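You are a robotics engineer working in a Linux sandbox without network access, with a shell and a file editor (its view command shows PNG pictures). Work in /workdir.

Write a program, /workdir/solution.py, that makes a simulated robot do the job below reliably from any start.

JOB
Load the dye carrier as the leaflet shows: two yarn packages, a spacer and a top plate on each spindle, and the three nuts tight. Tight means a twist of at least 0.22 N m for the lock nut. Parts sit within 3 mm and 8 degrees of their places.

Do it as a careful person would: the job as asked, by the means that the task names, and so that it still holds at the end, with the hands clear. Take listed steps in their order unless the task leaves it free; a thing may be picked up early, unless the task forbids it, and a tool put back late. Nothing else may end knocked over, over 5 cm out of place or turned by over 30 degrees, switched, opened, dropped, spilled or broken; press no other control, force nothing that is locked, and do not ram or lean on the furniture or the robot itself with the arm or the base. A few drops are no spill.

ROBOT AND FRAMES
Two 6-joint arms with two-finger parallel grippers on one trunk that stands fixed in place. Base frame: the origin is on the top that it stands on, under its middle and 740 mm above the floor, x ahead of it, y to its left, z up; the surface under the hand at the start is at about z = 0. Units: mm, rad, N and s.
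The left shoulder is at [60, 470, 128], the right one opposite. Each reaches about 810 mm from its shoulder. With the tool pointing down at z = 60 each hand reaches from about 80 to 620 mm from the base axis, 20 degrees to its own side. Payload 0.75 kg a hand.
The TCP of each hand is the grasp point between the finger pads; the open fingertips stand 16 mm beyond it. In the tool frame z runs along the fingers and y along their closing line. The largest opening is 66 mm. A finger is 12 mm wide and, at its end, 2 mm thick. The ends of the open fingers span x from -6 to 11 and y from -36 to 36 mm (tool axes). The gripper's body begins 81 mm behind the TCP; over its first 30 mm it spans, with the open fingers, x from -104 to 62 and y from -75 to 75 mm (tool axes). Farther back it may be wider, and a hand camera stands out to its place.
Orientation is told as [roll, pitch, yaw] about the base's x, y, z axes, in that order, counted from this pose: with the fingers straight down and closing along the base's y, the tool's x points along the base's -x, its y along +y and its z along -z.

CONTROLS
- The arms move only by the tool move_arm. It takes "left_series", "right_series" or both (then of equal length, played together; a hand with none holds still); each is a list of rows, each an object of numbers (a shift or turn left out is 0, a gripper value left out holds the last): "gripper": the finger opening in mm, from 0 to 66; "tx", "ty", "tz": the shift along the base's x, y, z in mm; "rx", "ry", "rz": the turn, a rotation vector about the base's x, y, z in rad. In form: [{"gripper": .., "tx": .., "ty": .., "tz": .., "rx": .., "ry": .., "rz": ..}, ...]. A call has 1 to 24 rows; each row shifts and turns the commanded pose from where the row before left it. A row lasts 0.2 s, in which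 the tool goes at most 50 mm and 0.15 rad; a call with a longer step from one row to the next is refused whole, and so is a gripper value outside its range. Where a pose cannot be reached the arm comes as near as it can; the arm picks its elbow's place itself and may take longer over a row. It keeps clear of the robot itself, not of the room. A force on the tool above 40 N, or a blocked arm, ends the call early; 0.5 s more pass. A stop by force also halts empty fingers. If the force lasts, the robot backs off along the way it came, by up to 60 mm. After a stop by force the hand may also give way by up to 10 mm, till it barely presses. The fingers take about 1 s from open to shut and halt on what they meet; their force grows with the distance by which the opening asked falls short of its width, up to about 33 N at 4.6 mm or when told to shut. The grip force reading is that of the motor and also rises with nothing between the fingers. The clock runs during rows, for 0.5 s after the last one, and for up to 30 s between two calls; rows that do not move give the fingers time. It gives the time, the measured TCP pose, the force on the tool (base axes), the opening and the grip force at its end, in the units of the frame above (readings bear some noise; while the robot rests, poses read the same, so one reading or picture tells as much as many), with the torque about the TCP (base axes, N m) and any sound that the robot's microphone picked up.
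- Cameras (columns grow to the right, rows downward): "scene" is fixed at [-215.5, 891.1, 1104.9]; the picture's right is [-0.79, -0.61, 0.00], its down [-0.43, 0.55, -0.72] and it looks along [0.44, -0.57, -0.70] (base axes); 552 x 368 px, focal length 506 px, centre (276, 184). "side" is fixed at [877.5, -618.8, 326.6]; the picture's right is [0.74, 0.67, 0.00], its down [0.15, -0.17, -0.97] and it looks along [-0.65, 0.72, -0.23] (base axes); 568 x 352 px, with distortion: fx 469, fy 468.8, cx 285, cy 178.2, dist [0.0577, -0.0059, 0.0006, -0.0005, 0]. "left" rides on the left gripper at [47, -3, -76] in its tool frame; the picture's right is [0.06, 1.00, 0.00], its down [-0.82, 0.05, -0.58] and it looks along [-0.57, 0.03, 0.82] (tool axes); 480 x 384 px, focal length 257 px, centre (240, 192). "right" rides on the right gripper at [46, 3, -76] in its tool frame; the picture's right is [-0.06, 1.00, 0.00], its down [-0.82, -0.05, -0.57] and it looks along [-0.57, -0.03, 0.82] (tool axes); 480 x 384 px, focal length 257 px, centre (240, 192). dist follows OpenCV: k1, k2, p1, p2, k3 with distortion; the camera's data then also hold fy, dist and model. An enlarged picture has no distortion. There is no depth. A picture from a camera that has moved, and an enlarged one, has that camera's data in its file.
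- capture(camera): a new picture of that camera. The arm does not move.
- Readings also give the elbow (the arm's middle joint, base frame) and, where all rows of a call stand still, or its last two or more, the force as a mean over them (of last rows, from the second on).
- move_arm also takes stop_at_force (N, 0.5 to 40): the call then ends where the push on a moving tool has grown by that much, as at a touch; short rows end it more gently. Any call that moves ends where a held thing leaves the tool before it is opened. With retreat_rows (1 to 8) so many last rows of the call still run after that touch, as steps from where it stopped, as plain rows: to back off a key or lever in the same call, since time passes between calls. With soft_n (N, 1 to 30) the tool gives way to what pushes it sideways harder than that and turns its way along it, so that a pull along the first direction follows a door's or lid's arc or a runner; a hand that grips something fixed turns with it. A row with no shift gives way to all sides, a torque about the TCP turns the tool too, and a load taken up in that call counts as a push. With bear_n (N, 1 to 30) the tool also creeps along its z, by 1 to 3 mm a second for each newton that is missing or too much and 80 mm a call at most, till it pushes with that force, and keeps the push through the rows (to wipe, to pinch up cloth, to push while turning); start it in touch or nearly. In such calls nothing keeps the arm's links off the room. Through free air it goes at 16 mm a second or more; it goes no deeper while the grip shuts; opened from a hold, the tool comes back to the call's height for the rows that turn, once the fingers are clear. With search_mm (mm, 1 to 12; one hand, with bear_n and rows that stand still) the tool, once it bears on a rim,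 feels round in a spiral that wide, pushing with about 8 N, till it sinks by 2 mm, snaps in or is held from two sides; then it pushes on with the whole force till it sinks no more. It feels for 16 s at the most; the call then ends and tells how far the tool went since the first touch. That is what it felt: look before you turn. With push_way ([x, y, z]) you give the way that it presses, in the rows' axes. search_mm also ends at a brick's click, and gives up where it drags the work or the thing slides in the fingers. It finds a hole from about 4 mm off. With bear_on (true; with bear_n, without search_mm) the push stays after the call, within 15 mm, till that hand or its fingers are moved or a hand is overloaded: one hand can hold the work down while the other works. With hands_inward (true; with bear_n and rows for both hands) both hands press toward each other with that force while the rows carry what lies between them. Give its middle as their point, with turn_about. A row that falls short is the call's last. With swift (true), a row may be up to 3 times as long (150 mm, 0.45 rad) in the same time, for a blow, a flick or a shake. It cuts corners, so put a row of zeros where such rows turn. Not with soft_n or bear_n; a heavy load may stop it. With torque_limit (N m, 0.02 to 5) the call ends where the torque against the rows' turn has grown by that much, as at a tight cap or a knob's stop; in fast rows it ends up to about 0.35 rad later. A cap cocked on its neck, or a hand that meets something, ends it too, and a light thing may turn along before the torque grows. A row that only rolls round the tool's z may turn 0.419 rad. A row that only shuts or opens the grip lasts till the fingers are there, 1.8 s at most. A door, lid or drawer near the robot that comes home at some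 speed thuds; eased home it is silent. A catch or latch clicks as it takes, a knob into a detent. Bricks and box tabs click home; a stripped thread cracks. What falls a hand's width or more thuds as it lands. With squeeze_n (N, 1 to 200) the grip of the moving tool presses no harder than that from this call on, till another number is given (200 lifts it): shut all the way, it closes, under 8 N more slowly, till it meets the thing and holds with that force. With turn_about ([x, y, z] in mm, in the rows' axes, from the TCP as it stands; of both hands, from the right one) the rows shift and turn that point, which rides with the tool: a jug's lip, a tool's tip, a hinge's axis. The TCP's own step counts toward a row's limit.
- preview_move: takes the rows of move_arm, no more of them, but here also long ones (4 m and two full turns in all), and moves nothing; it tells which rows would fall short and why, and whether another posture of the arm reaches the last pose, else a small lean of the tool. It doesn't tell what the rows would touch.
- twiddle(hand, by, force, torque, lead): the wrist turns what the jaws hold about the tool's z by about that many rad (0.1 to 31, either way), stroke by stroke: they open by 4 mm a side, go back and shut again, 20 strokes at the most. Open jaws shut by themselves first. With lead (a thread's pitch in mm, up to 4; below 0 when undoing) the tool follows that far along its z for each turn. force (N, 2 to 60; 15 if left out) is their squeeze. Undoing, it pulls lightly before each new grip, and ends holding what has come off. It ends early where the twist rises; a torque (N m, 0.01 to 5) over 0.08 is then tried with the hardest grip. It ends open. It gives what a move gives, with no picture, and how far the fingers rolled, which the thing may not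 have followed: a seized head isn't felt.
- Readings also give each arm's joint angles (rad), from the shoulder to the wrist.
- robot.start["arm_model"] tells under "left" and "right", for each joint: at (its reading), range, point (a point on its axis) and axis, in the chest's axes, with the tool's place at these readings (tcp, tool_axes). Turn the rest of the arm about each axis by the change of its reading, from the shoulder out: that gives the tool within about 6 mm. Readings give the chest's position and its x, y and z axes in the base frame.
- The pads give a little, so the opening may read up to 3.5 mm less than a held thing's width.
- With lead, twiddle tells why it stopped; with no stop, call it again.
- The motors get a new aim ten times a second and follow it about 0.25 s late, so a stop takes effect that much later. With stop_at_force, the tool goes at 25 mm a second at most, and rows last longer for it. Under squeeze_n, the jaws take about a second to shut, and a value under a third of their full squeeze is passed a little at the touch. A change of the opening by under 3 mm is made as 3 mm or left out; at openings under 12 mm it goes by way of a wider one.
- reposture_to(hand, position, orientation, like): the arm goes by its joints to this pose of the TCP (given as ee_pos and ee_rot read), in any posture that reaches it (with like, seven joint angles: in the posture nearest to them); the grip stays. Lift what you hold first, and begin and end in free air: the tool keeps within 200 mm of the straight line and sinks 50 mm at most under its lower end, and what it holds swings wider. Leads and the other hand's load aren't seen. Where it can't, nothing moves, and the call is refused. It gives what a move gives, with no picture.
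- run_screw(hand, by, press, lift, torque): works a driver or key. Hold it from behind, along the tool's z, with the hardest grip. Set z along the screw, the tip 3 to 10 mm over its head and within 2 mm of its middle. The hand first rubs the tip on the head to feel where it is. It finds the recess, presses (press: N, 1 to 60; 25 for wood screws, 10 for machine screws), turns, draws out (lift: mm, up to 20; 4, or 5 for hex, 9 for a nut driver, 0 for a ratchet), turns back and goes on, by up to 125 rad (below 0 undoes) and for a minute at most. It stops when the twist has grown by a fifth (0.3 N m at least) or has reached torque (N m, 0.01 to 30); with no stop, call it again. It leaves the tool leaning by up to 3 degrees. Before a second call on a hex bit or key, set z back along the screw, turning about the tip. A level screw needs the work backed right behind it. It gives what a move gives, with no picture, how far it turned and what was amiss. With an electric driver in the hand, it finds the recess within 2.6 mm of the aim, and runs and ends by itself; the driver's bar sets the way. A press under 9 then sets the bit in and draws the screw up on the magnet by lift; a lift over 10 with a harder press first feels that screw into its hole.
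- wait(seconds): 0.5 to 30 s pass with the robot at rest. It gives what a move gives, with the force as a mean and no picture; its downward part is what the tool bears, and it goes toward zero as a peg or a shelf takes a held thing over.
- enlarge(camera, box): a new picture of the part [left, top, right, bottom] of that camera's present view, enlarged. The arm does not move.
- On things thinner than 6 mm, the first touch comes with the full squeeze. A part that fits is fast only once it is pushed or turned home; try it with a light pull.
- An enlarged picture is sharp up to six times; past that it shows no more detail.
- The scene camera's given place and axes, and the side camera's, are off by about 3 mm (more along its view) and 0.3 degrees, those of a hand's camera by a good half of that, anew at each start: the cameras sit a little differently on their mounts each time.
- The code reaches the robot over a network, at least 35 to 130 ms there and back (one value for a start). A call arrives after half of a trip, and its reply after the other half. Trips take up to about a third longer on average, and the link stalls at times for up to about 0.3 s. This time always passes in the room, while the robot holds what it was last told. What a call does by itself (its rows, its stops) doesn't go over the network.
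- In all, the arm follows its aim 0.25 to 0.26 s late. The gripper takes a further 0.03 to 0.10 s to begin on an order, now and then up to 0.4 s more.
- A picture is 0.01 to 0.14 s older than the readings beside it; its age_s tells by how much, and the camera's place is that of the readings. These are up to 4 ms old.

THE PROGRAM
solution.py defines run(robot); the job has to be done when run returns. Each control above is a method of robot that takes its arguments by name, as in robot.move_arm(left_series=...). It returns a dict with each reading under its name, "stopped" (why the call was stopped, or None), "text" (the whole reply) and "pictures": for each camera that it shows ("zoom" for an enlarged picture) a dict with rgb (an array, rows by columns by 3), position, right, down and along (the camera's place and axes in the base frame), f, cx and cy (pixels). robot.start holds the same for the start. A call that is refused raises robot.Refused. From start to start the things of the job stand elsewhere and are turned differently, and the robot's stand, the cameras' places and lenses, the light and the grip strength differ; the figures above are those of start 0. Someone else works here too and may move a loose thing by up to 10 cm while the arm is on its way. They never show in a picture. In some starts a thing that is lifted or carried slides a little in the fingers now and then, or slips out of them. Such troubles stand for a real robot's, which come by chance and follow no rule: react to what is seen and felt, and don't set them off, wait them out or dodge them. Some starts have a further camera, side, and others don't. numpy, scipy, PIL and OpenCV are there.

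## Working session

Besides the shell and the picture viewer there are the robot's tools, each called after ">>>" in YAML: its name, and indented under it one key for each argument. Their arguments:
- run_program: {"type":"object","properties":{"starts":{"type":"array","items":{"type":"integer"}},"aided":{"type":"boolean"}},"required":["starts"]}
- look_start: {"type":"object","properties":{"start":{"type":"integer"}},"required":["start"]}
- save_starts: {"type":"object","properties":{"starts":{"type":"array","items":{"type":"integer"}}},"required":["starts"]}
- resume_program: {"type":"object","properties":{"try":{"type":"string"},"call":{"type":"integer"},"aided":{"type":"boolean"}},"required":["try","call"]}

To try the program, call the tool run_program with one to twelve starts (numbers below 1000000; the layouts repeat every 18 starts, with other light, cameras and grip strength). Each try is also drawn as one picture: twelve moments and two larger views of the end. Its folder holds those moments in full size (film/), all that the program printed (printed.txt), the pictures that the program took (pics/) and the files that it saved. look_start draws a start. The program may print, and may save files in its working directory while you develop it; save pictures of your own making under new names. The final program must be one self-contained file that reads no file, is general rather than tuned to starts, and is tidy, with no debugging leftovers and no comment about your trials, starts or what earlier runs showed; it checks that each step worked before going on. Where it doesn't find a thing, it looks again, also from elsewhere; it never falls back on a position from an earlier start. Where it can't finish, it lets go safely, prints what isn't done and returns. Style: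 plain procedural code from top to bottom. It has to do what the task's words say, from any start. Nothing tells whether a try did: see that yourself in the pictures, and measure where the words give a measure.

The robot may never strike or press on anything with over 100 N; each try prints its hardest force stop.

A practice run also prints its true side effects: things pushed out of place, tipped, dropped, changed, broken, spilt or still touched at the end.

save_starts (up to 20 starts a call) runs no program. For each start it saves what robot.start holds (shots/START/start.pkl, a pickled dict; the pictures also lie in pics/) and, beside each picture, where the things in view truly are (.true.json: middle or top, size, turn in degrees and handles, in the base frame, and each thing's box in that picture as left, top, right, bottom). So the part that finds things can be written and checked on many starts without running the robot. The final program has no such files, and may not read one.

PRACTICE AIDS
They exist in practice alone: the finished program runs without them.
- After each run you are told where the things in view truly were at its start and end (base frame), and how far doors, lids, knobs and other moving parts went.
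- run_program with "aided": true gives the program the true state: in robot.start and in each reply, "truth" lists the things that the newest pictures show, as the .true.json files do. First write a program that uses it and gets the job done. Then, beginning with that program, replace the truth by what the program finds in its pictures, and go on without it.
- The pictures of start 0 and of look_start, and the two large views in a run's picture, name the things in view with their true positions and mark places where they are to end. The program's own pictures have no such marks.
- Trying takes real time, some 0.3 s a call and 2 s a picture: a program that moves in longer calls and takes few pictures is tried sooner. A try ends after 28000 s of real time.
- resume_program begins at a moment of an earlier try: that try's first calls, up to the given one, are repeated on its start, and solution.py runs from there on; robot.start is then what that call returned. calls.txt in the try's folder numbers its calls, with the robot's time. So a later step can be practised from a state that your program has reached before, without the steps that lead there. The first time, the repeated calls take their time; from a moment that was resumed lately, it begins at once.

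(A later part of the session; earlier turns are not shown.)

```bash
cd /workdir; cat src/p6_nuts.py src/p7_run.py src/x_log.py src/x_state.py src/x_tight.py mkresume.py dv.py rd.py summ.py tw.py; ls runs
```

```text
# ---------------------------------------------------------------- tightening the nuts
# Where the hand can stand upright over a nut, the wrist rolls right round. Farther out the hand has
# to lean; it then swings about the nut's axis in shorter strokes, so that the pads need not slip.

NUT_HOME = 174.5
FULL_ROLL = 2.9
AIMED_TWIST = 0.38
LEAST_TWIST = 0.28


def turning_pose(plan, swing):
    """The joint vector with the nut's knurl between the pads and the hand swung round by `swing`, or None."""
    index, tilt, heading = plan['index'], plan['tilt'], plan['heading']
    if plan['span'] < FULL_ROLL:
        tilt, heading = np.arcsin(np.sin(tilt) / np.cos(swing)), heading + swing
    axes = about_z(heading) @ about_y(np.pi - tilt)
    knurl = np.r_[WORLD['spindles'][index], WORLD['stacks'][index]['nut'] - 5]
    q = inverse(plan['hand'], knurl - 6 * axes[:, 2], axes)
    return q if q is None or plan['span'] < FULL_ROLL else np.r_[q[:5], -swing]


def plan_turning(index):
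    """The most upright way to turn a nut, or None."""
    cylinders, fingers = obstacles(), finger_points(OPENING['nut'])
    cylinders = cylinders[np.hypot(*(cylinders[:, :2] - WORLD['spindles'][index]).T) > 1]
    best = (np.inf, None)
    for tilt in np.radians([0, 1.5, 3, *range(6, 38, 2)]):
        span = FULL_ROLL if tilt < 0.06 else np.arctan(0.33 / np.sin(tilt))
        for hand in HANDS:
            for heading in np.radians(np.arange(0, 360 if tilt else 1, 10)):
                plan = {'hand': hand, 'index': index, 'tilt': tilt, 'heading': heading, 'span': span}
                way = [turning_pose(plan, swing) for swing in np.linspace(-span, span, 9)]
                cost = 100 * tilt + 0.5 * max(posture_cost(hand, q) for q in way)
                if (cost < best[0] and np.abs(np.diff(way, axis=0)).max() < 1
                        and all(clearance(hand, q, cylinders, fingers) > 10 for q in way)):
                    best = (cost, plan)
    return best[1]


def measure_nut(view, index):
    """Find the carrier and how high the nut stands on its spindle. False if either isn't seen."""
    if not track_carrier(view):
        return False
    stack = WORLD['stacks'][index]
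    top = np.r_[WORLD['spindles'][index], stack['nut']]
    fit = max((fit_part([view], 'nut', top, UP, 0.4, rise, 0.003) for rise in (1.5, 5)), key=lambda fit: fit['quality'])
    if not confirmed(view, fit, 0.2):
        return False
    stack['nut'] = fit['top'][2]
    return True


def reach_nut(robot, plan):
    """Bring the open fingers down round the nut, swung back for a stroke."""
    hand = plan['hand']
    if not travel(robot, hand, raised(hand, turning_pose(plan, plan['span']), 245)):
        return False
    set_fingers(robot, hand, 66)
    for back, step in ((24, 30), (0, 9)):
        seen = measure_nut(look(robot, hand), plan['index'])
        q = turning_pose(plan, plan['span'])
        if not seen or q is None:
            return False
        tcp, axes = forward(hand, q)[:2]
        glide(robot, hand, tcp - back * axes[:, 2], axes, step)
    plan.update(trim=np.zeros(6), swing=plan['span'])
    return True


def roll_wrist(robot, plan, q, opening, **options):
    """Set the fingers, ease the command toward the joint vector q and roll the tool to q's last angle.

    Rolling shakes the joints out of their friction, so the command makes up for the sag alone.
    """
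    hand = plan['hand']
    arm, goal = ARM[hand], reading_for(hand, q)
    neutral = command_for(hand, goal, np.zeros(6))
    plan['trim'] = np.clip(plan['trim'] + 0.3 * (goal - arm['joints']), -DEAD_BAND, DEAD_BAND)
    command = np.r_[(neutral + plan['trim'])[:5], arm['command'][5]]
    rows = [{'gripper': opening}] + rows_between(forward(hand, arm['command']), forward(hand, command))
    count = int(abs(neutral[5] - command[5]) / 0.41) + 1
    spin = forward(hand, command)[1][:, 2] * (neutral[5] - command[5]) / count
    rows += [dict(zip(('rx', 'ry', 'rz'), spin.tolist()))] * count
    reply = take_readings(robot.move_arm(**{hand + '_series': rows}, **options))
    return finish_move(robot, hand, reply, np.r_[command[:5], neutral[5]], np.zeros(6))


def stroke(robot, plan, swing, opening, **options):
    """Set the fingers and turn the hand about the nut as far as `swing`. False if it is stopped on the way."""
    hand = plan['hand']
    path = [turning_pose(plan, angle) for angle in joint_line(plan['swing'], swing, 0.12)]
    if any(q is None for q in path):
        return False
    if plan['span'] == FULL_ROLL:
        arrived = roll_wrist(robot, plan, path[-1], opening, **options)
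    else:
        arrived = follow(robot, hand, path, opening > 0, opening, **options)
        closing = tool_pose(hand)[1][:, 1]
        swing = wrapped(np.arctan2(-closing[0], closing[1]) - plan['heading'])
    plan['swing'] = np.clip(swing, -plan['span'], plan['span'])
    note('  stroke', swing, nut_offset(plan), twist(hand), ARM[hand]['force'], ARM[hand]['opening'])
    return arrived


def nut_offset(plan):
    """How far the nut is from its place between the pads, along the tool's axes."""
    tcp, axes = tool_pose(plan['hand'])
    knurl = np.r_[WORLD['spindles'][plan['index']], WORLD['stacks'][plan['index']]['nut'] - 5]
    return (knurl - tcp) @ axes - (0, 0, 6)


def centre_on_nut(robot, plan):
    """Look at the nut and make sure that the open fingers stand round it."""
    if not measure_nut(look(robot, plan['hand']), plan['index']):
        return False
    for allowed in ((2.5, 3.5, 5), (3, 4, 5.5), (3.5, 5, 6)):
        q = turning_pose(plan, plan['swing'])
        note('  offset', nut_offset(plan), truth(robot))
        if (np.abs(nut_offset(plan)) < allowed).all():
            return True
        if q is not None and norm(nut_offset(plan)) < 12:
            tcp, axes = forward(plan['hand'], q)[:2]
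            glide(robot, plan['hand'], tcp - 14 * axes[:, 2], axes)
            glide(robot, plan['hand'], tcp, axes, step=7)
    return False


def twist(hand):
    """The torque that the hand puts on the nut: the mean of the reading about z and of the wrist roll's own."""
    torque, along = ARM[hand]['torque'], tool_pose(hand)[1][:, 2]
    return (torque[2] + torque @ along / along[2]) / 2


def pull_tight(robot, plan):
    """With the hardest grip, turn the nut about its own axis in small steps. Gives the twists that it bore."""
    hand, twists = plan['hand'], []
    arm = ARM[hand]
    set_fingers(robot, hand, 0)
    while len(twists) < 10 and max(twists, default=0) < AIMED_TWIST and abs(arm['opening'] - GRIP_WIDTH['nut']) < 2:
        tcp, axes = forward(hand, arm['command'])[:2]
        command = inverse(hand, tcp, about_z(-0.03) @ axes, arm['command'])
        if command is None:
            break
        reply = take_readings(robot.move_arm(**{hand + '_series': [{'rz': -0.03}]}))
        if not finish_move(robot, hand, reply, command, np.zeros(6)):
            break
        twists.append(twist(hand))
        plan['swing'] -= 0.03
        note('  twist', twists[-1], arm['torque'], arm['force'], arm['opening'], nut_offset(plan))
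    return twists


def screw_down(robot, plan):
    """Run the nut down stroke by stroke and pull it tight. False if the hand has to come at it anew."""
    for _ in range(int(30 / plan['span']) + 2):
        if not centre_on_nut(robot, plan):
            return False
        if not stroke(robot, plan, -plan['span'], 0, squeeze_n=20, torque_limit=0.17):
            twists = []
            for _ in range(2):
                stroke(robot, plan, 0.15, OPENING['nut'])
                if not centre_on_nut(robot, plan):
                    return False
                if WORLD['stacks'][plan['index']]['nut'] < NUT_HOME + 3:
                    twists += pull_tight(robot, plan)
                if not 0.2 < max(twists, default=0) < AIMED_TWIST:
                    break
            if max(twists, default=0) >= AIMED_TWIST or sum(value > LEAST_TWIST for value in twists) > 3:
                return True
        stroke(robot, plan, plan['span'], OPENING['nut'])
    return False


def tighten(robot, index):
    for _ in range(5):
        plan = plan_turning(index)
        note('TIGHTEN', plan)
        if plan and park(robot, HANDS[plan['hand'] == 'left']) and reach_nut(robot, plan):
            tight = screw_down(robot, plan)
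            let_go(robot, plan['hand'], 'nut', SPINDLE_TIP + 40)
            if tight:
                return True
            if measure_nut(look(robot, plan['hand']), index):
                continue
        survey_again(robot)
    return False


# ---------------------------------------------------------------- the job

def do_job(robot):
    """Gives what is left undone, or None."""
    if not first_survey(robot):
        return 'the carrier and its parts were not found'
    for kind in ORDER:
        for index in range(3):
            if not load_part(robot, kind, index):
                return f'{missing(kind)} {kind} and all that comes after it'
    loose = [index for index in range(3) if not tighten(robot, index)]
    return f'{len(loose)} of the nuts could not be tightened' if loose else None


def run(robot):
    WORLD.update(stacks=[{}, {}, {}], loose=[], clutter=[], bare=[], rims=np.zeros((0, 4)),
                 spindles=None, carrier_seen=False, surveys=0)
    for hand in HANDS:
        set_up_arm(robot.start, hand)
    undone = do_job(robot)
    for hand in HANDS:
        park(robot, hand)
    print('Not done: ' + undone if undone else 'The carrier is loaded and the three nuts are tight.')


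import time, pickle, copy, traceback
np.set_printoptions(suppress=True,linewidth=250,precision=2)
class Log:
    def __init__(s,robot):
        s.r=robot; s.log=[('start',{},robot.start)]; s.start=robot.start; s.Refused=robot.Refused; s.t=0; s.states={}
    def __getattr__(s,n):
        def f(**k):
            r=getattr(s.r,n)(**k); s.log.append((n,k,r)); s.t=r.get('t') or s.t
            if n=='capture': s.states[len(s.log)-1]=copy.deepcopy((ARM,WORLD))
            return r
        return f
    def save(s):
        pickle.dump(s.log,open('log.pkl','wb'));pickle.dump(s.states,open('states.pkl','wb'))
LOG=[]
def note(*a):
    print('%3d %3.0f'%(len(LOG[0].log)-1,LOG[0].t) if LOG else '',*['%.2f'%x if isinstance(x,(float,np.floating)) else x for x in a],flush=True)
def truth(robot):
    for n,k,r in robot.log[::-1]:
        if 'truth' in r: return [(t['name'][:4],t['centre'],t['yaw']) for t in r['truth'] if 'carrier' in t['name'] or ('nut' in t['name'] and t['centre'][2]>100)]
real_run=run
def run(robot):
    robot=Log(robot);LOG[:]=[robot]
    try: real_run(robot)
    except Exception: traceback.print_exc(file=__import__('sys').stdout)
    finally: robot.save();print('.\n'*36);print('cpu',time.process_time(),'t',robot.t,'calls',len(robot.log),WORLD['stacks'])
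STATES='eJzEnXdcFMff+FFR0ViwxxosUSwRVOzAraiooERAREWl3cFRr99xdxycvZHYMBqjBo29a4xRoxz2msQolpigaGLv3ajoMzN7u0/2M7tneP74/fy+Xrnv2/fs7uzMZ2Y+M4dqd1/g0aaCG/5ly/fO+8i3S49YnT5eq+/mmz9sSIWp+YMYWxyv3dMVSfp8/P8q61KSM3X5eQ0zDRlqc+fYRJVW0TnDkK5Piddq4835eTVitYpEVaZOrzUk6vPn5+dVJiXz86pmytki8/ND3abk96+QkD8tPyLfO7RCaJUp+crqeZXlerNagS+pmNQrf8Z01lbKq+CfHxYWFvIe/SL/CXXT5yfM6O9Lauf2yOH8lIFP+PuOfHRZXpX0lIwUvS5fWU1ZA1dDWYuvRGjFqfnKhjP6x2kCql/4Tv3c4fyUBS1YHHC6eplj7Ma1+/3ynsrcIr7ptfvKclmsNWmI/ZIHM2d6+7kDVB5Fzk/moHx93IiIMsd53Zk3RxZWoDypiIdOqTKkyxVakapUmkIq8jFb8zAmCf8ab2NYjmNvUNmgVqOrBzG6FtneC5sNxJ0Un5mvrJpXRZcYnx6vRS2prCdsS2UjuiX7eww2X7o5o/5xWf5UVCrPPQl1KbqttmjpsmYrt+a5K+Mz5YiVrzM/a1dQO6+qKilJpxBvQrbevr/MapRa932Bw6vxp3taaGbK3vn1P/L9+NkO65w1e6I+XSNbOH5glREvtjtUv8zosHvNd2zPVM5QGTL1Lu6612fg5NpN3Yoe1ug9o13yVUdlz2s9Zy5+L4tlvDr39Okry1x+6eWrqsMd9cscczSVI9i7eiTEJ6alx+uU+cpOSp/+HrHe6TOqTh7qYN+1si4daafi4sXZDLoUucJFbT4QbdQnqU2l9Phk0dCrxIbenJn+RRWKPfo7r3JzW86knutWWys7nfBNvP/zL2SLtgy9GrypqsxryNNxST/MkmUv3N5ofvscmW6tt9u7968D/0rRepu/tsvsi3dXv/53V4dHp9JF3eJryRx9e72uVidV9qpIs3TekG6yQz3im70fdjaw5fWZdePTNbL1dytbPd1THNxz/eosPhg/ScvWuhqqdaxcZUgQ7Z3QSqGVpuHaB21F80mzCqqayxqdDuRutL79ka6l+77lGf5aC/yS1/Idb8euDJQ/D8n66/RvgXv7LmJeXPMOZOrG5HXz+7Jwn5OLBro/PNP+h4DCZhebyswfB/o7vcPJ1YJuLZ6qWh04p2rigWFHfw2s2/bFhjebuhcWVWlkupT7Lc/VWm7usOTI44DrHeWyQwva8P6GkxNH1w/P060M9P/Eum7JpZOB6iNjP+paMbJw7Nr730ee/Jbna6n3e/9k9Qysk7tqhq1On8IYp+d4fFfVP46jywMr3Tav6LXpUOCtxXub+7WrVPjizM4hkb98FVjq5Cd+oQ3cJtcM7K2dqXk5ry3v+zh57dyRFdYPLQjc6l2xYoONv/Lt5sfUNq2/uEyynaE3PRuxc/+hlYGkg6uq1IrMlMxkNMqH24lGo16RLs8Py6uSqkrJdDnYrfU3D7pqWSnb1WLK3fBd1xz7TywfuPPpe9n6x2eGJXiudbT+45+c1L1vZXuG1KjYcdpqNqSqJqoyMvC8In1f//gX7+/u+04W7eEe8kfJNce0zl9vDr7wXragX8rwrpdWO7zLuuZUOfhW1iFnwu8DnzrvW0Wv0moMYuOWm1PZ6k6WsZ/5fMSzcxCa+xJdXS0c1aWOxV/jX7vJXGPIq6xNSVaSdVJZ5T/PHB/8xPdWNv3/vWApW314nSKtEW8rYpldp5Tt8Qq1q96M+R7KDuxEe6Bw+tkLHzvXG6UfWmocttKss+uU3dEq82LD7vzkL5U9pNvv7xZVbh+4m+d4HzHlcetJOtl3Mwa+mqYe4Tj+RWtVxxkzHLdebOinOzjeUWv3gfRumRtI3ygDpO/3rjJz2qB4LfvobiP/MdOvy2RfFPy18uQDx9imCdqR3/Z3NK6VFRF1NV42qdbaRzkrgtj+GMC+Sqev6uzR/BPMLifKwYKFxPmbQz8YCY4PfAojIdLV+nGg5abuU04q+PVjTLRK/9dqlazu9JhDi27Nk830UKSf+6mirG/1u6MWPZ4jO/9No/E7/bJkh1ZsrvfV3N8KG3Vs7u+bMEm2tWjl542vKB2jRmYUN5Q3lnW6depsaFCGbMDos2uPbkqQjX7rNvb+zqqykmNz+ywabZD9drDp0q23x/DPbTlOFVp8X8XWeMwHVw2rbP4vzN0j/OyU8HmxonLEXMnZDPpmn33h3r75qsBD9WLjm910BO5t0KBeu9l3A/oUfPOxT+f8wl1O3rkxwLpi97aAa8XnmjYNe8v7UievKPnu8x82rAgc1eiCIvPlgcCtD3Xp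s95+Vni8ZYN2ccO+Ltzi5Ds7hs9aseJ6wPai1V//sPiTwhNOz/HjgBtnsn5dEfi2y6i3Z2YdCvR8FvvH9AUjAm/lXLAHV1xSyPHc09X7/NmscuDEhmM6vVjlVnjT6a1OtoXuqxxYtCJw7E/N1gxdfDDweZv3TX/tKStccbTqjB/PLeV574W3B56PKwuYfmH20aSCfwI4/6WTx3m2mGe/tiIw/FReaPHAA3y7GY1dB05aUSDZzgbgj719svvKbHbVUMYPYvrfIKmpMiFMmSgd5j+fwr+eyF6jdUA/f7qji8fGZmPkb2QTFvSflX7zD9mizLqTik48lhnmf+w+slZFdtpIlb7fr0/PRYwrfCLr0Ct7v9e2dY6td25v8+31RvZ7cbVZQ379Q9a+qCDx/A+PZZqb3x441sB5P4309OWcxLklQXYvHK9l29iJI+uD1zmH6SsZy9WKyGJgwLulKmhLlZimyx+X7z0O/yevSqJKr1dl5iOjjk9E6XteNbUq3azQ6fH/r6xOj9cr8hXj8hV5ldNVKp0CX0Q2YGkpeLG8kFdJr1K7WJ92/H2EedVXzUwLbja/5REtk3uqYouK44ezOwb3+KwUsZWcu/iar++Pz7olyh5WyQhQnOopa9/mq8av3z90rtgaQ3x6it7sTJbbN7s1svT2NWey7JGSGasjax+yeM/h94E9h7ubm529FreT8orygrJUumLaBz1ueXYbw/x6d1Zo6lMVkxx8zl47KIzt2JvS1836uHqfKedGyTp0HNc9u0YXx5/9m0wpc76Q8gH7IheODmpyoabzRZRP0G8+7+8+zF8vqN1FV7Xb+WREbmYbLXN/Y8mwq/PURf2Vd8t2p3b+YO2Ojfyy+5RqTWSBn19t7Xmnnswn++c370HtBhzveOWbsqvC2sG2c1m7sUt2DfGvq2ViIxpe9ZlrKFqVmxD+WuHzwdr5t11YV36pm+zvbd1aWjyHyQZYO9eHtcv4vMVHh9Z+oHa/u6pd5yY23VVrJjOxceCqpsfkTIDXzXjV6cEfrN3XR3r67ZYFOu5pLXfDGrRyvKq6Yz+s3fK91bqEfPaXsHa/Dcj477WLLgy1/9opg3lUsUqLwF5mZtyKRopq7oM+WDtHLbfl9WZOkMWXKOaErDgq23fhxpYLWmHt/NeuvtvwaamwdmMXmgW1u+Sqdq1PjznTeIiJWbjmzJQLa9RF39WYUJzbo9sHa6f6st78+ks/k7W4NcfEnGnn2BeReRu23d7ddX4bMfhv1z3rsnaGLaaj9bqYmNSWZoVxlaFo3/lm/g8ufLh2E6d3Tdo9ZYhs5v57N3df6C5rGBUlg7WTj70WN+o16NmRmpx/1y6vUqYBTUcuanjy5q3HBdVTmX37XvvMy1IX2ad0qVd5jd8Haxg8Nahlo9ERMlvg/dnzzMEOtxd1urwDNRyjGb5rqQbMKs+7Z/27hql2lPm4qmD6arR0zh/FbDmX+0OlIkPR5BF1Tiz50feDFTQM3v22baSXzH6y767EaF/H9phP78ImbLdu52/DiyWHrgLt0NINerwqoRXI+995bQbDXvO/v+U1oYj8VmjtUH99/gcKF9glC6voO08sR+EC6WqI3Lk8hctX5/IUZnLLUzinPIVtUoXtavoFJdtZpLB0p4jdWbKdxe5cnsLSnSJ25/IUlu4UscKSnSJWuDydwmSXp7BVsrCmPN1NF3bR3SJ3lu5BkTuXp7CL7ha5c3kKu+hukcLS3S1SWLq7RQpLd7dI4fJ0N2ORLKwtT2zQ< truncated 51873 characters >Fvqniqk4+PyDjEn/fL3M9ZC2v/XPxNzsm79+OjmQtq/Nz8Qc7q/qemh/ffv22JO5uX7fwz20P6pWSLm5Pw88+TrHlr/eh4xJz/WvP2IR0O6/3KjHDGXzi//e9RL93fhY8ScfL/fIoOXHmeLoWJO1p22U9d56XVaa5WYk+6tYfnLS/fXj3QVczPpgNHP++j+/vE2Yk7Oy98NnO6T9pE5nRuLOXlfa7vv89Hrm+7/iNeXZNq/8eBDRfT6qs8vYi7tO2smF9Hru37HxZysG4m/rAhcX0buFPOwu1zfSnn/qMC+9SG9U8jJealBbn8zXR8/eFjMybDbv6SvWVqHdZGHxPM7Ob639/c20/P3njfEnMz7tDo9zHT8J+vEnLxu935dzLR/rzcQc1KfG8aOZnr+n/yNuD8h89e/6DEzvT55cLyYk/PL9L2PmOl5bpVKzEn/jKjVJrB/UN0U91/Svqrvg2Y6P3f/T8yl81tWczMdf3qTmJN1Ze3b4YH9x7WnxJyMy4Ldjc30/DDpZ3H/KY2bGg3M0j6iQ6ulYk7q0jCiTmD/snKsmJPDPpBRw0zXj+ceUtzfPtvnlonOj13fK+6/d8y7bqL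7n6TZYk7KNu72JRM9P10dIubSdUHqTyZ6HT2pnpiTfp+4/biJ7p9abhGvL6Rx3+MHE13fVvjEnOxLVpTuMtH527+/mJP1sf/f35jo/mvnH+L1EzmuXUnlJnp+HLdOzKVx8c0GEx2HV3LE/P8r7N5j5SzOO467kdtQ2jRLUi4C4jrUBZdLQ9CSclnaZWvWYe1sWLaHw8kBneXc73v2fnt3z3IJEIpaI5Mqpa0wDS1NICJUBBEg0QJBvdA2DgkRSUlktxARFFAuiIBIo74zu89U8x3P6/xz9OEn22fmnWfeZ2ZjHzXsMx8s6v7txp1uHu6LN+27r6j33+Nfcs+P4b5xwpt3F/X+ct/dbq6+78nPFJNnhwO5cNLNw/jiJ/cV9fv52RPcXPX1p3+qqOvr8Xvd83FYP4Xbry/q+jl0ipurvvAnraKeh6373fN5OK5PjpeLev3vPNbN1bnxK8tFvb73Xu/eD4Tr9/OnzRT1+i29dcT7icStk8P1+emim4d9wddfyw/X35d/4N5/fOe2A9fl9w7X1/evdfPwv7/x6K7h+nnX8+79i6r7bZcM18fpe908nJ6Tbjp/+Pz3PO3e/4T7+v0/PGf4fIsXuXm4LVzy8dOHz2//Q4tOrv7ch7cVdX//6E43D/eF6ZNPLOr3z4t3u/db6ty3+d6i7r+2nOjm4fv9lpffXUxeGA5kx5+792vqvb9nS1HvQ5f/qpuH43rgi2+t6/5sLXDv99S9wgk/Wdfngzt+5t4fqvNd54fr+v33yLKbq77r8OF13b9997B7fxkujzfT313X54dfXu3m4bzd+sBz68m3wn3kdw9OO3n42E5537Pr+s/ZvdvN1bpuPL2ezIcb0cpX3fPflqOcb7cc5XwcPv///etdfb0/FJpHfL/+xn3b9f3WsVOBm4dldd7s25uqzzp4bd/Nw/dPtv2Q7h8+fc1Nbh7W3/K+pU29v07e6uZhXX3yHz64qfaJ7Z+43c3D+rrnie/0dP1dvc/Nw+f+lefu6Ok6GL/TzVXf98rlPf1+uuozbh6+N9/45a/01HP+yNjfuHlYH7HjH+vq/SV/wM3D99dZZ5W7av0+eeW9bh6um92XntnVdZ77RzcP982Z8f8O1O+z54oH3Dxc3721uwJ9Pvz4F908rOu7brwyUPX57Y897ObhuB75q2MD3R/tfdTNw2n9xoNPdfQ+tucJNw/X52vPtDu6f8sM3Fz1dy+e11F1+qOPfu2I/dmOn746PL/s/hc3D5978pjPtnWfmv53Nw+/72u2Tbb1Pn3ZQTf/WtjfxN/f1vefu77l5uq9lnm2pes39YKbh/vKg4UbW/p+89IX3Tysi3+rX9zS9wvJQ24ePtcf3P6zpn4P/fFLbq6+r8/e39T70yWvHLE+P/Dlmaa+n0z8yM1V//T1sG9W9yMX/9jNw8cy9vI3G+o5nXPRG26u1v07f9bQ79kL3nJzdX993K6Gvl/8w1+4uep/zvhFXZ/jP7LF7d/Dfe3pSx6u6/vD87e6ubrXzK/W9fslfoyb16e2vbO0o677iPN+082/H/Yv/Rdr+n7qwzE3Tx/cOO8v76ypOr/63N92c3WueGBvTb8/P3SSm4d9wdJTW2tqHP9zzqlurvqPF56o6j7p7O1uHtb9Pa9Xq2ofXD9rh5uH6/aJredUdX9w5k43D+f9hZNfrqjn/PbOs91c9Q/n/m1F98dnnOvmt+x/7L27xyq6Dzw97ubqvXfteyq6//m9C9w8rOvdlWfK+p5kR8LN1fv/U92yPl+clnTznbWp3t3nl9V7/K4P7nLzfeF//9JrJd3fbf+om4fvzS89+/clvU/8zl43D/vGbxy+tqTPZx+4ws3Dun3t58eX1P3Cg6f+qZurdfdb/zk8P55ytZuH87Zjx80buo8/+Ro333KU8+3w66gv7Y/+JTZ7fYWdpT9X6/qxDxW9uf7l/+zPh79+w5urc+nnOv58+Pv7c9W33vz+kjdX74XalD9X57uZ+/252p+u/Lk/V+ezS/+k7M318P/Cn6vvbtt/+XN1r/SeMyreXNX9O2V/rvaXV7/qz9W++8KxVW+up/8qf67ee4/8nT8P39uH733dn6u+Y/9FNW+u9ocbbvbn6nyw8Zw/149fPjc6Qq76++yyPz9ZD9Cfq775rHc1vPm5+g/w5+pz6WPu8udptfxe9uc6/nDTm6u+6ltdf67ONU//qz9Xfe1Dx7e8ufrc+cB1/lwv/y/48/epb+9tf67OPauXtb25erqTd/hzde6//Hv+XPUtF/x+x5ure5szav5cT8+T/jzsD8LfIfDmqnx/erU/V/fzh+/15+rcdPDH/vzX9QLuenN1bv3Crf5823ABefPPh9vHbdt73jyuH6A/V/d6i4/6c9UXX7V105vr5XGFPy/oAfh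zVd2nveLPdX2e3Pfm+kvyKLl5/17nzfVzOGbamw/XuT9/XH+fM958uE/7c/0ePGvWm6s//riH/flwnc15c70MnvHnw31y3pvr99C3/fnwPb/gzYfP2Z/rOtpY9ObDfcqf6/fADUvefPieXfbmuo/Z78/1Oj51xZsP9wl/rvfhc1a9+fA95891H/FHa9582Kf58+d1na57c70PvuDPh++ZojfXy+dVf66f34Ub3ny4zflz/Xyf8ue6T/m1kjfXw8v482Gf6M/1+vimP9d9/Illb67XzzX+XH17tx3w53p9veTPh+/RijfXw1vz57qPecif6/X5pj8f9pFVb67Xb8+f6z7+aX+u1/e7a95c3S+/vsef6/W/z58P37P+XNfHSXVvrvuca/25rp97/Pmwz/Tnur7ObHhz3eev+3N9Tvknfz48Z/lzfU68+Gjv16O9n9337+PW+93N7f7Azaes/sLNn7f6Eze3+xs3t/sjN7f7Kzf/nNWfubnd37m53R+6ud1furndn7q53d+6ud0fu/n3rP7aze3+3M3t/t7N7fOBm9vnCze3zydubp9v3Pw463zk5vb5ys3t85mb2+c7N7fPh25uny/d3D6furl9vnVz+3zs5vb52s3t87mb2+d7N7fvB9zcvl9wc/t+ws1ft+433Ny+H3Fz+37Fze37GTe373fc3L4fcnP7fsnNT7Pup9zcvt9yc/t+zM3t+zU3t+/n3Ny+33Nz+37Qza+y7hfd3L6fdHP7ftPN7ftRNz/bul9186R1P+v79f7cvh/2n18j86Odj5P96Pd7sh/dH4R5ZH8R5pH9SZhH9jdhfllUf5TsR/dXyX50f5bsR/d3w7//4O8Pwzyyv0z2o/vTZD+6vw3zyP442Y/ur5P96P482Y/u75P96PNBmEeeL8I88nwS5pHnm2Q/+nyU7Eefr5L96PNZsh99vkv2o8+HyX70+TLMX486n4Z55Pk22Y8+H4f5cVHna6kv3/lc6sd3vpf68N0PyPr33S/I+vbdT8j69d1vyPr03Y/I+vPdr8j68t3PhPlU1P2OrA/f/VCYXxh1vyTP13c/lexH328l+9H3Y2Eeeb+W7I/ek/488n4v2Y++H0z2o+8XwzzyfjLZj77fDPPI+9Ewj7xfTfZH98j+PPJ+N8z3R90PR5xvh/+s8/R15SP8cISP/cfW///LzqmDe7eM/rdr9LuOfu6XcQduwy24CTfgOlyDq3AFLsMleMN2fx1ehZfhRXgenoWn4YJt+blfxhPwGJyDM3AKjsMxWLo1cQJOw1k4D4/Dk/CUbfm5X8Yz8By8AC/BK/AaXLQtP/fLuASX4QpchWtwHW7ATXh06t6yd/jV1Ju4A7fhFtyEG3AdrsFVuAKX4RK8YdvUm3gVXoYX4Xl4Fp6GC7ZNvYkn4DE4B2fgFByHY7DUmzgBp+EsnIfH4Ul4yrapN/EMPAcvwEvwCrwGF22behOX4DJcgatwDa7DDbgJS71dOfxq6k3cgdtwC27CDbgO1+AqXIHLcAnesG3qTbwKL8OL8Dw8C0/DBdum3sQT8BicgzNwCo7DMVjqTZyA03AWzsPj8CQ8ZdvUm3gGnoMX4CV4BV6Di7ZNvYlLcBmuwFW4BtfhBtyEpd6uGn419SbuwG24BTfhBlyHa3AVrsBluARv2Db1Jl6Fl+FFeB6ehafhgm1Tb+IJeAzOwRk4BcfhGCz1Jk7AaTgL5+FxeBKesm3qTTwDz8EL8BK8Aq/BRdum3sQluAxX4Cpcg+twA27CUm+fGH419SbuwG24BTfhBlyHa3AVrsBluARv2Db1Jl6Fl+FFeB6ehafhgm1Tb+IJeAzOwRk4BcfhGCz1Jk7AaTgL5+FxeBKesm3qTTwDz8EL8BK8Aq/BRdum3sQluAxX4Cpcg+twA27CqDf5uc3GHTiAu/DoU/oto7/FbupX3IHbcAtuwg24DtfgKlyBy3AJ3rBt6le8Ci/Di/A8PAtPwwXbpn7FE/AYnIMzcAqOwzFY6lecgNNwFs7D4/AkPGXb1K94Bp6DF+AleAVeg4u2Tf2KS3AZrsBVuAbX4QbchFtwG+7AAdyFpX7l59tL/Yo7cBtuwU24AdfhGlyFK3AZLsEbtk39ilfhZXgRnodn4Wm4YNvUr3gCHoNzcAZOwXE4Bkv9ihNwGs7CeXgcnoSnbJv6Fc/Ac/ACvASvwGtw0bapX3EJLsMVuArX4DrcgJtwC27DHTiAuzDqdzD6f+VtGc3zgf7A8nY4uQn34C4cwB24DbfgJtyA63ANrsIVuAyX4A3bZn8Qr8LL8CI8D8/C03DBttkfxBPwGJyDM3AKjsMxWPYHcQJOw1k4D4/Dk/CUbbM/iGfgOXgBXoJX4DW4aNvsD+ISXIYrcBWuwXW4ATfhFtyGO3AAd+EeLPv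DaF7N/jDydtjsD+Ie3IUDuAO34RbchBtwHa7BVbgCl+ESvGHb7A/iVXgZXoTn4Vl4Gi7YNvuDeAIeg3NwBk7BcTgGy/4gTsBpOAvn4XF4Ep6ybfYH8Qw8By/AS/AKvAYXbZv9QVyCy3AFrsIB3IV7sNTraFzbrx9YNvUrOWzqV9yDu3AAd+A23IKbcAOuwzW4ClfgMlyCN2yb+hWvwsvwIjwPz8LTcMG2qV/xBDwG5+AMnILjcAyW+hUn4DSchfPwODwJT9k29SuegefgBXgJXoHX4KJtU7/iElyGK3AXlvocfV+mHkc29Sg5bOpR3IO7cAB34DbcgptwA67DNbgKV+AyXII3bJt6FK/Cy7ZNfYhzcAZOwXE4Bkt9iBNwGs7CeXjctlmf4qJtsz7FJbgMV+AuLOtzVCdmfY5s1qfksFmf4h7chQO4Y9s8P3EOzsApOA7HYHl+4gSchrNw3raZT7HM5+g5HpD5HHk7bOZXctjMr7gHd+HAtplPcQ7OwCk4DsdgmU9xAk7DWThv28ynWOZzVAdm/kY28yc5bOZP3IO7cGDbzJ84B2fgFByHY7DMnzgBp+EsnLct89cf7RMyX2KZL5PDMl/GPbgLB7ZlvoxzcAZOwXE4Bu+0xyfzZZyGs3DetpmvEsYnDmyb8YlzcAZOwXE4Bsv4xAk4DWfhvG0zPnkvyPcvzsEZOAXH4Rgs3784AafhLJy3LfcXxgEs45P3nIxPnIMzcAqOwzFYxidOwGk4C+dtm/GJA1jGJ+dCGZ84B2fgFByHY7CMT5yA03AWzts24xMHsIxP7sFkfOIcnIFTcByOwTI+cQJOw1k4b9uMTxzAGJ+8z/pyzyfjFefgDJyC43AMlvGKE3AazsJ522a84gDuwhiv3E+IC33bh+DC9SPLPajMlzgHZ+AUHIdjsMyXOAGn4Syct23mSxzAXbgHb9o28zXyIZjzdUgs98Yyf+IcnIFTcByOwTJ/4gSchrNw3raZP3EAd+EevGnbzN/Ih+AC5svMn9yzy/yJc3AGTsFxOAbL/IkTcBrOwnnbZv7EAdyFe/CmbTN/Ix+CzfzJ5xAyX+IcnIFTcByOwTJf4gSchrNw3raZL3EAd+EevGnbzNfIh2AzX/I5jcyXOAdn4BQch2OwzJc4AafhLJy3LZ83GXfgAO7CPXjTtpm/kc38yb24zJc4B2fgFByHY7DMlzgBp+EsnLdt5kvcgQO4C/fgTdsFzI+ZLzlXy3yJc3AGTsFxOAbLfIkTcBrOwnnbZr7EHTiAu3AP3rRt5kvuGWR+xDk4A6fgOByDZX7ECTgNZ+G8bTM/4g4cwF24B2/aNvMjnyvJ/IhzcAZOwXE4Bsv8iBNwGs7CedtmfsQdOIC7cA8efZW/jSzzYZyDM3AKjsMxGH/7WebDOA1n4bxtmQ/jDhzAXbgHy7xgPgaYjwHmY4D5GGA+BpiPAeZjgPkYYD4GmI8B5mOA+RhgPgaYjwHmY8D5GL3HzXoQ5+AMnILjcAyW9SBOwGk4C+dtm/Ug7sAB3IVl38D4Bxj/AOMfYPwDjH+A8Q8w/gHGP8D4Bxj/AOMXy+eFxivwGly0LZ/HGJfgNtyBA1jm94bhV7m/Fcv9rclhub817sFdOIA7cBtuwU24AdfhGlyFK3AZLsEbtuXzQuNVeBlehOfhWXgaLtiWz++NJ+AxOAdn4BQch2Ow7A/iBJyGs3AeHocn4Snb8vm98Qw8By/AS/AKvAYXbUs9GpfgMlyBq3ANrsMNuAm34DbcgQNY3jcjy34glv3A5LDsB8Y9uAsHcAduwy24CTfgOlyDq3AFLsMleMO27AfGq/AyvAjPw7PwNFywLfuB8QQ8BufgDJyC43AMlvelOAGn4Sych8fhSXjKtuwHxjPwHLwAL8Er8BpctG3ez+ISXIYrcBWuwXW4ATfhFtyGO3AAS39w4/Cr6Q9GNv2B5LDpD8Q9uAsHcAduwy24CTfgOlyDq3AFLsMleMO26Q/Eq/AyvAjPw7PwNFywbfoD8QQ8BufgDJyC43AMlv5AnIDTcBbOw+PwJDxl2/QH4hl4Dl6Al+AVeA0u2jb9gbgEl+EKXIVrcB1uwE24BbfhDhzAXf2vn9VuubP2B/8HbBo7jg=='

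def restore(robot):
    import pickle,base64,zlib
    S=pickle.loads(zlib.decompress(base64.b64decode(STATES)))
    r=robot.wait(seconds=0.5)
    key=min(S,key=lambda k:sum(np.abs(np.array(r[h+'_joint angles'])[MOVING_JOINTS]*S[k][1][h]['signs']-S[k][1][h]['joints']).sum() for h in HANDS))
    t,a,w=S[key];ARM.update(a);WORLD.update(w);take_readings(r);print('restored',key)
    WORLD['stacks']=[s if isinstance(s,dict) else {k:SEATED_TOP[k] for k in s} for s in WORLD['stacks']]
    return key

def run(robot):
    restore(robot)
    index=[bool(s) for s in WORLD['stacks']].index(True)
    WORLD['stacks'][index]['nut']=184
    print(tighten(robot,index))
    print('.\n'*40)
"""usage: mkresume.py run call  -> src/x_state.py with ARM/WORLD as at that capture (several pairs allowed; picked by the robot's time)"""
import sys,pickle,base64,zlib
out={}
for run,call in zip(sys.argv[1::2],sys.argv[2::2]):
    S=pickle.load(open(f'runs/{run}/states.pkl','rb'));L=pickle.load(open(f'runs/{run}/log.pkl','rb'))
    call=int(call);a,w=S[call]
    t=[r.get('t') for n,k,r in L[:call+1] if r.get('t') is not None][-1]
    out[(run,call)]=(t,a,w)
    print(run,call,t,w['stacks'])
open('src/x_state.py','w').write('STATES=%r\n'%base64.b64encode(zlib.compress(pickle.dumps(out))).decode()+'''
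def restore(robot):
    import pickle,base64,zlib
    S=pickle.loads(zlib.decompress(base64.b64decode(STATES)))
    r=robot.wait(seconds=0.5)
    key=min(S,key=lambda k:sum(np.abs(np.array(r[h+'_joint angles'])[MOVING_JOINTS]*S[k][1][h]['signs']-S[k][1][h]['joints']).sum() for h in HANDS))
    t,a,w=S[key];ARM.update(a);WORLD.update(w);take_readings(r);print('restored',key)
    WORLD['stacks']=[s if isinstance(s,dict) else {k:SEATED_TOP[k] for k in s} for s in WORLD['stacks']]
    return key
''')
import pickle,time,sys,glob
import numpy as np
from rd import load,sheet
src=''.join(open(f'/workdir/src/{f}').read() for f in sorted(__import__('os').listdir('/workdir/src')) if f.startswith('p'))
note=lambda *a:print(*a) if VERB else None
VERB=0
exec(compile(src,'all','exec'),globals())
np.set_printoptions(suppress=True,linewidth=200,precision=2)
NAMES={'cotton':'cotton','spacer':'spacer','polyester':'polyester','plate':'top plate','nut':'nut'}
SURV=['011_start18']+[f'012_start{s}' for s in (19,20,21,22,23,25,26,28)]
SURV2=[f'013_start{s}' for s in (20,21,22,28)]
def replay(run,cal=None,only=None):
    L=load(run);st=L[0][2];views=[]
    for h in HANDS:
        set_up_arm(st,h)
        if cal: ARM[h].update(cal[h])
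    WORLD.update(stacks=[{},{},{}],loose=[],spindles=None,clutter=[],bare=[],rims=np.zeros((0,4)),surveys=0)
    truth=st.get('truth')
    for i,(n,k,r) in enumerate(L):
        if 'left_joint angles' in r: take_readings(r)
        truth=r.get('truth',truth)
        if only is not None and i not in only: continue
        for c,p in r.get('pictures',{}).items():
            h=k.get('camera',c)
            if h in HANDS:
                v=make_view(h,p);v['call']=i;v['truth']=truth;v['opening']=ARM[h]['opening'];views.append(v)
    return views
def alltruth(views):
    d={}
    for v in views:
        for t in v['truth'] or []: d[(t['name'],tuple(t['centre']))]=t
    return list(d.values())
def tops(T,kind): return np.array([np.array(t['centre'])+[0,0,HEIGHT[kind]/2] for t in T if NAMES[kind] in t['name']])
def overlay(v,shape,place,frame,im=None,s=1,col=(0,255,0)):
    if im is None: im=cv2.resize(v['rgb'],None,fx=s,fy=s,interpolation=cv2.INTER_CUBIC).clip(0,255).astype(np.uint8)
    P,_=outline(shape,(v['eye']-place)@frame)
    for u in (project(v,P@frame.T+place)+.5)*s-.5:
        if abs(u).max()<5000: cv2.circle(im,tuple(int(x) for x in np.round(u*16)),12,col,-1,cv2.LINE_AA,4)
    return im
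def crop(im,u,h):
    return cv2.getRectSubPix(im,(2*h,2*h),(float(u[0]),float(u[1])))
import copy
def at(run,i,cache={}):
    """restore ARM/WORLD at capture i (or enlarge following) and give the view"""
    if run not in cache: cache[run]=(load(run),pickle.load(open(f'runs/{run}/states.pkl','rb')))
    L,S=cache[run];j=max(k for k in S if k<=i);a,w=copy.deepcopy(S[j])
    ARM.clear();ARM.update(a);WORLD.clear();WORLD.update(w);WORLD['stacks']=[s if isinstance(s,dict) else {k:SEATED_TOP[k] for k in s} for s in WORLD['stacks']]
    n,k,r=L[i];v=make_view(k['camera'],list(r['pictures'].values())[0]);v['call']=i
    v['truth']=r.get('truth');return v
def raw(run,i,cache={}):
    if run not in cache: cache[run]=load(run)
    return list(cache[run][i][2]['pictures'].values())[0]['rgb']
import pickle,sys
import numpy as np
from PIL import Image
def load(run): return pickle.load(open(f'runs/{run}/log.pkl','rb'))
def sheet(ims,name,cols=4,scale=1.0):
    ims=[Image.fromarray(np.asarray(i).astype('uint8')) if not isinstance(i,Image.Image) else i for i in ims]
    if scale!=1: ims=[i.resize((int(i.width*scale),int(i.height*scale)),Image.LANCZOS) for i in ims]
    w=max(i.width for i in ims);h=max(i.height for i in ims)
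    W=Image.new('RGB',(w*cols,h*((len(ims)+cols-1)//cols)))
    for k,i in enumerate(ims): W.paste(i,((k%cols)*w,(k//cols)*h))
    W.save(f'v/{name}.png')
import sys,re,pickle
import numpy as np
for run in sys.argv[1:]:
    print('=====',run)
    txt=open(f'runs/{run}/printed.txt').read().split('\n')
    ev=[l[:150] for l in txt if re.search(r'again|gone|STOP|refused|travel|on spindle|TIGHTEN|Traceback|Error|Not done|lost',l) and 'torque grew' not in l]
    print('\n'.join(re.sub(r'np.float64\((-?\d\.\d\d)\d*\)',r'\1',e) for e in ev))
    try: L=pickle.load(open(f'runs/{run}/log.pkl','rb'))
    except Exception: continue
    last=None;out=[]
    for i,(n,k,r) in enumerate(L):
        c=[t['centre'][:2]+[t['yaw']] for t in r.get('truth',[]) if 'carrier' in t['name']]
        if c and (last is None or np.abs(np.array(c[0])-last).max()>3): out.append(f'{i}:{[int(x) for x in c[0]]}'); last=np.array(c[0])
    print('carrier',' '.join(out))
    print('loads',[(int(l.split()[0]),l.split()[3][:3]+l.split()[4]) for l in txt if ' LOAD ' in l])
import sys,re,pickle
import numpy as np
run=sys.argv[1];a,b=int(sys.argv[2]),int(sys.argv[3])
L=pickle.load(open(f'runs/{run}/log.pkl','rb'))
for i in range(a,min(b,len(L))):
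    n,k,r=L[i]
    if n not in('move_arm','twiddle'): continue
    h='left' if 'left_series' in k or k.get('hand')=='left' else 'right'
    tcp=np.array(r[h+'_ee_pos'])
    nut=[t for t in r.get('truth',[]) if 'nut' in t['name']];nut=min(nut,key=lambda t:np.linalg.norm(t['centre']-tcp)) if nut else None
    car=[t for t in r.get('truth',[]) if 'carrier' in t['name']]
    print(i,round(r['t']),len(k.get(h+'_series',[])),k.get('squeeze_n',''),'roll',r[h+'_joint angles'][6],'yaw%.0f'%np.degrees(r[h+'_ee_rot'][2]),'w',r[h+'_gripper_width'],'F',r[h+'_grip_force'],'tq',r[h+'_ft_torque'][2],'nut',nut and (nut['centre'][2],nut['yaw'],nut['foot_top_z'][1]),'car',car and car[0]['yaw'],(r['stopped'] or '')[:50])
002_start6
003_start6
004_start6
005_start5
005_start6
006_start6
007_start6
008_start6
009_start6
010_start18
010_start19
010_start20
010_start21
010_start22
010_start23
010_start25
010_start26
010_start28
010_start30
010_start32
010_start33
011_start18
012_start19
012_start20
012_start21
012_start22
012_start23
012_start25
012_start26
012_start28
013_start20
013_start21
013_start22
013_start28
014_start18
015_start18
016_start18
016_start23
016_start30
016_start33
017_start18
018_start18
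019_start33
020_start33
021_start33
022_start37
022_start41
022_start48
022_start51
```

```bash
cd /workdir; export PYTHONPATH=$PYTHONPATH:/workdir OMP_NUM_THREADS=1 OPENBLAS_NUM_THREADS=1; python3 summ.py 022_start37 022_start41 022_start48 022_start51 | cut -c1-420; grep -n TIGHTEN runs/022_start41/printed.txt | cut -c1-60
```

```text
===== 022_start37
435 630 refused right [0.76 0.03 2.04 0.63 1.1  1.4 ] [ 1.18 -0.02  1.61 -0.11  1.03 -2.82]
452 659 travel right 3 30.02
525 764 TIGHTEN {'hand': 'right', 'index': 0, 'tilt': np.float64(0.0), 'heading': np.float64(0.0), 'span': 2.9}
565 881 STOP right stopped in row 17 (right hand): the held thing left the tool; the commanded pose is now the measured one []
611 933 again [308.06  42.02   0.  ] 21640280.97 0.49
611 933 TIGHTEN {'hand': 'right', 'index': 0, 'tilt': np.float64(0.0), 'heading': np.float64(0.0), 'span': 2.9}
623 985 STOP right stopped in row 17 (right hand): the held thing left the tool; the commanded pose is now the measured one []
631 996 TIGHTEN {'hand': 'right', 'index': 0, 'tilt': np.float64(0.0), 'heading': np.float64(0.0), 'span': 2.9}
642 1023 STOP right stopped in row 17 (right hand): the held thing left the tool; the commanded pose is now the measured one []
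653 1037 TIGHTEN {'hand': 'left', 'index': 1, 'tilt': np.float64(0.0), 'heading': np.float64(0.0), 'span': 2.9}
695 1147 STOP left stopped in row 17 (left hand): the held thing left the tool; the commanded pose is now the measured one []
743 1200 again [302.68  29.34   0.  ] 21640281.18 0.49
743 1200 TIGHTEN {'hand': 'left', 'index': 1, 'tilt': np.float64(0.0), 'heading': np.float64(0.0), 'span': 2.9}
762 1270 STOP left stopped in row 16 (left hand): the held thing left the tool; the commanded pose is now the measured one []
775 1286 TIGHTEN {'hand': 'left', 'index': 2, 'tilt': np.float64(0.0), 'heading': np.float64(0.0), 'span': 2.9}
carrier 0:[324, 47, -98] 557:[320, 47, -95] 565:[305, 41, -83] 623:[290, 35, -71] 642:[281, 32, -62] 689:[282, 36, -59] 695:[282, 47, -52] 697:[294, 30, -70] 701:[300, 30, -71] 756:[301, 35, -68] 762:[302, 46, -61]
loads [(42, 'cot0'), (68, 'cot1'), (103, 'cot2'), (134, 'spa0'), (175, 'spa1'), (204, 'spa2'), (232, 'pol0'), (262, 'pol1'), (293, 'pol2'), (327, 'pla0'), (364, 'pla1'), (394, 'pla2'), (422, 'nut0'), (452, 'nut1'), (489, 'nut2')]
===== 022_start41
 71 111 refused left [-0.99  0.52  0.64 -0.11  1.33 -2.87] [-1.19  0.25  1.25  0.44  1.03  2.54]
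108 166 travel left 2 37.08
109 168 refused left [-1.14  0.51  0.74  0.36  1.25  2.68] [-0.91  0.23  1.27 -0.27  1.01 -2.58]
230 349 refused right [ 0.64  0.23  1.81 -0.41  1.59 -0.64] [0.6  0.42 1.08 0.52 1.24 2.27]
329 495 refused left [-0.47 -0.11  2.17  0.06  1.6  -0.2 ] [-0.81  0.37  1.16 -0.18  0.95 -2.74]
591 868 TIGHTEN {'hand': 'right', 'index': 0, 'tilt': np.float64(0.0), 'heading': np.float64(0.0), 'span': 2.9}
627 961 STOP right stopped in row 17 (right hand): the held thing left the tool; the commanded pose is now the measured one []
660 996 TIGHTEN {'hand': 'right', 'index': 1, 'tilt': 0.34, 'heading': 0.87, 'span': np.float64(0.
814 1343 TIGHTEN {'hand': 'left', 'index': 2, 'tilt': np.float64(0.0), 'heading': np.float64(0.0), 'span': 2.9}
carrier 0:[412, -5, -100] 627:[397, -9, -90] 723:[401, -7, -87] 767:[403, -11, -90]
loads [(42, 'cot0'), (128, 'cot1'), (160, 'cot2'), (189, 'spa0'), (217, 'spa1'), (251, 'spa2'), (282, 'pol0'), (318, 'pol1'), (344, 'pol2'), (373, 'pla0'), (406, 'pla1'), (439, 'pla2'), (467, 'nut0'), (500, 'nut1'), (553, 'nut2')]
===== 022_start48
105 150  pick gone
143 187 again [205.78 -18.01   0.  ] 6229530.63 0.45
535 753 TIGHTEN {'hand': 'right', 'index': 0, 'tilt': 0.17, 'heading': 2.79, 'span': np.float64(1.
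643 1103 TIGHTEN {'hand': 'right', 'index': 1, 'tilt': np.float64(0.0), 'heading': np.float64(0.0), 'span': 2.9}
682 1209 STOP right stopped in row 11 (right hand): the held thing left the tool; the commanded pose is now the measured one []
690 1218 TIGHTEN {'hand': 'right', 'index': 1, 'tilt': np.float64(0.0), 'heading': np.float64(0.0), 'span': 2.9}
701 1241 STOP right stopped in row 17 (right hand): the held thing left the tool; the commanded pose is now the measured one []
747 1290 again [252.3  -31.78   0.  ] 6229531.11 0.48
747 1290 TIGHTEN {'hand': 'right', 'index': 1, 'tilt': np.float64(0.0), 'heading': np.float64(0.0), 'span': 2.9}
759 1336 STOP right stopped in row 7 (right hand): the held thing left the tool; the commanded pose is now the measured one []
773 1352 TIGHTEN {'hand': 'left', 'index': 2, 'tilt': np.float64(0.0), 'heading': np.float64(0.0), 'span': 2.9}
carrier 0:[198, -14, 5] 682:[211, -13, 15] 701:[217, -20, 8] 703:[244, -27, 32] 759:[248, -24, 36]
loads [(42, 'cot0'), (70, 'cot1'), (98, 'cot2'), (143, 'cot2'), (174, 'spa0'), (201, 'spa1'), (230, 'spa2'), (260, 'pol0'), (290, 'pol1'), (319, 'pol2'), (347, 'pla0'), (377, 'pla1'), (407, 'pla2'), (441, 'nut0'), (479, 'nut1'), (508, 'nut2')]
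===== 022_start51
122 177 refused left [-0.9   0.23  1.11  0.59  1.45  2.08] [-0.95  0.3   1.22 -0.22  0.91 -2.82]
213 294 again [428.79  -6.25   0.  ] -82346955.39 0.45
213 294   on spindle 101.31
573 810 TIGHTEN {'hand': 'right', 'index': 0, 'tilt': 0.41, 'heading': 0.87, 'span': np.float64(0.
592 845 TIGHTEN {'hand': 'left', 'index': 0, 'tilt': 0.41, 'heading': 5.41, 'span': np.float64(0.68
592 845 travel right 2 160.25
611 870 TIGHTEN {'hand': 'right', 'index': 0, 'tilt': 0.41, 'heading': 0.87, 'span': np.float64(0.
611 870 travel left 2 33.01
641 928 TIGHTEN {'hand': 'left', 'index': 0, 'tilt': 0.41, 'heading': 5.41, 'span': np.float64(0.68
641 928 travel right 2 197.38
927 1430 TIGHTEN {'hand': 'left', 'index': 1, 'tilt': 0.05, 'heading': 5.41, 'span': 2.9}
971 1480 again [433.71   6.45   0.  ] -82346955.21 0.51
971 1480 TIGHTEN {'hand': 'left', 'index': 1, 'tilt': np.float64(0.0), 'heading': np.float64(0.0), 'span': 2.9}
1045 1643 STOP left stopped in row 17 (left hand): the held thing left the tool; the commanded pose is now the measured one []
1082 1688 STOP left stopped in row 16 (left hand): the held thing left the tool; the commanded pose is now the measured one []
1090 1698 TIGHTEN {'hand': 'left', 'index': 1, 'tilt': np.float64(0.0), 'heading': np.float64(0.0), 'span': 2.9}
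1102 1728 STOP left stopped in row 17 (left hand): the held thing left the tool; the commanded pose is now the measured one []
1128 1755 TIGHTEN {'hand': 'right', 'index': 2, 'tilt': np.float64(0.0), 'heading': np.float64(0.0), 'span': 2.9}
1166 1850 STOP right stopped in row 17 (right hand): the held thing left the tool; the commanded pose is now the measured one []
1213 1901 again [422.88 -12.84   0.  ] -82346955.26 0.50
1213 1901 TIGHTEN {'hand': 'right', 'index': 2, 'tilt': np.float64(0.0), 'heading': np.float64(0.0), 'span': 2.9}
1227 1950 STOP right stopped in row 8 (right hand): the held thing left the tool; the commanded pose is now the measured one []
carrier 0:[422, -15, -92] 686:[425, -12, -88] 786:[426, -8, -85] 886:[427, -4, -82] 1045:[429, 9, -71] 1047:[425, 5, -66] 1082:[414, 10, -67] 1084:[408, 1, -62] 1102:[391, -3, -75] 1166:[403, -25, -92] 1168:[421, -19, -81] 1169:[416, -22, -83] 1227:[418, -18, -84] 1229:[416, -23, -84]
loads [(42, 'cot0'), (81, 'cot1'), (109, 'cot2'), (138, 'spa0'), (213, 'spa1'), (246, 'spa2'), (279, 'pol0'), (308, 'pol1'), (336, 'pol2'), (371, 'pla0'), (405, 'pla1'), (442, 'pla2'), (469, 'nut0'), (499, 'nut1'), (532, 'nut2')]
538:591 868 TIGHTEN {'hand': 'right', 'index': 0, 'tilt': np
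607:660 996 TIGHTEN {'hand': 'right', 'index': 1, 'tilt': np
773:814 1343 TIGHTEN {'hand': 'left', 'index': 2, 'tilt': np
```

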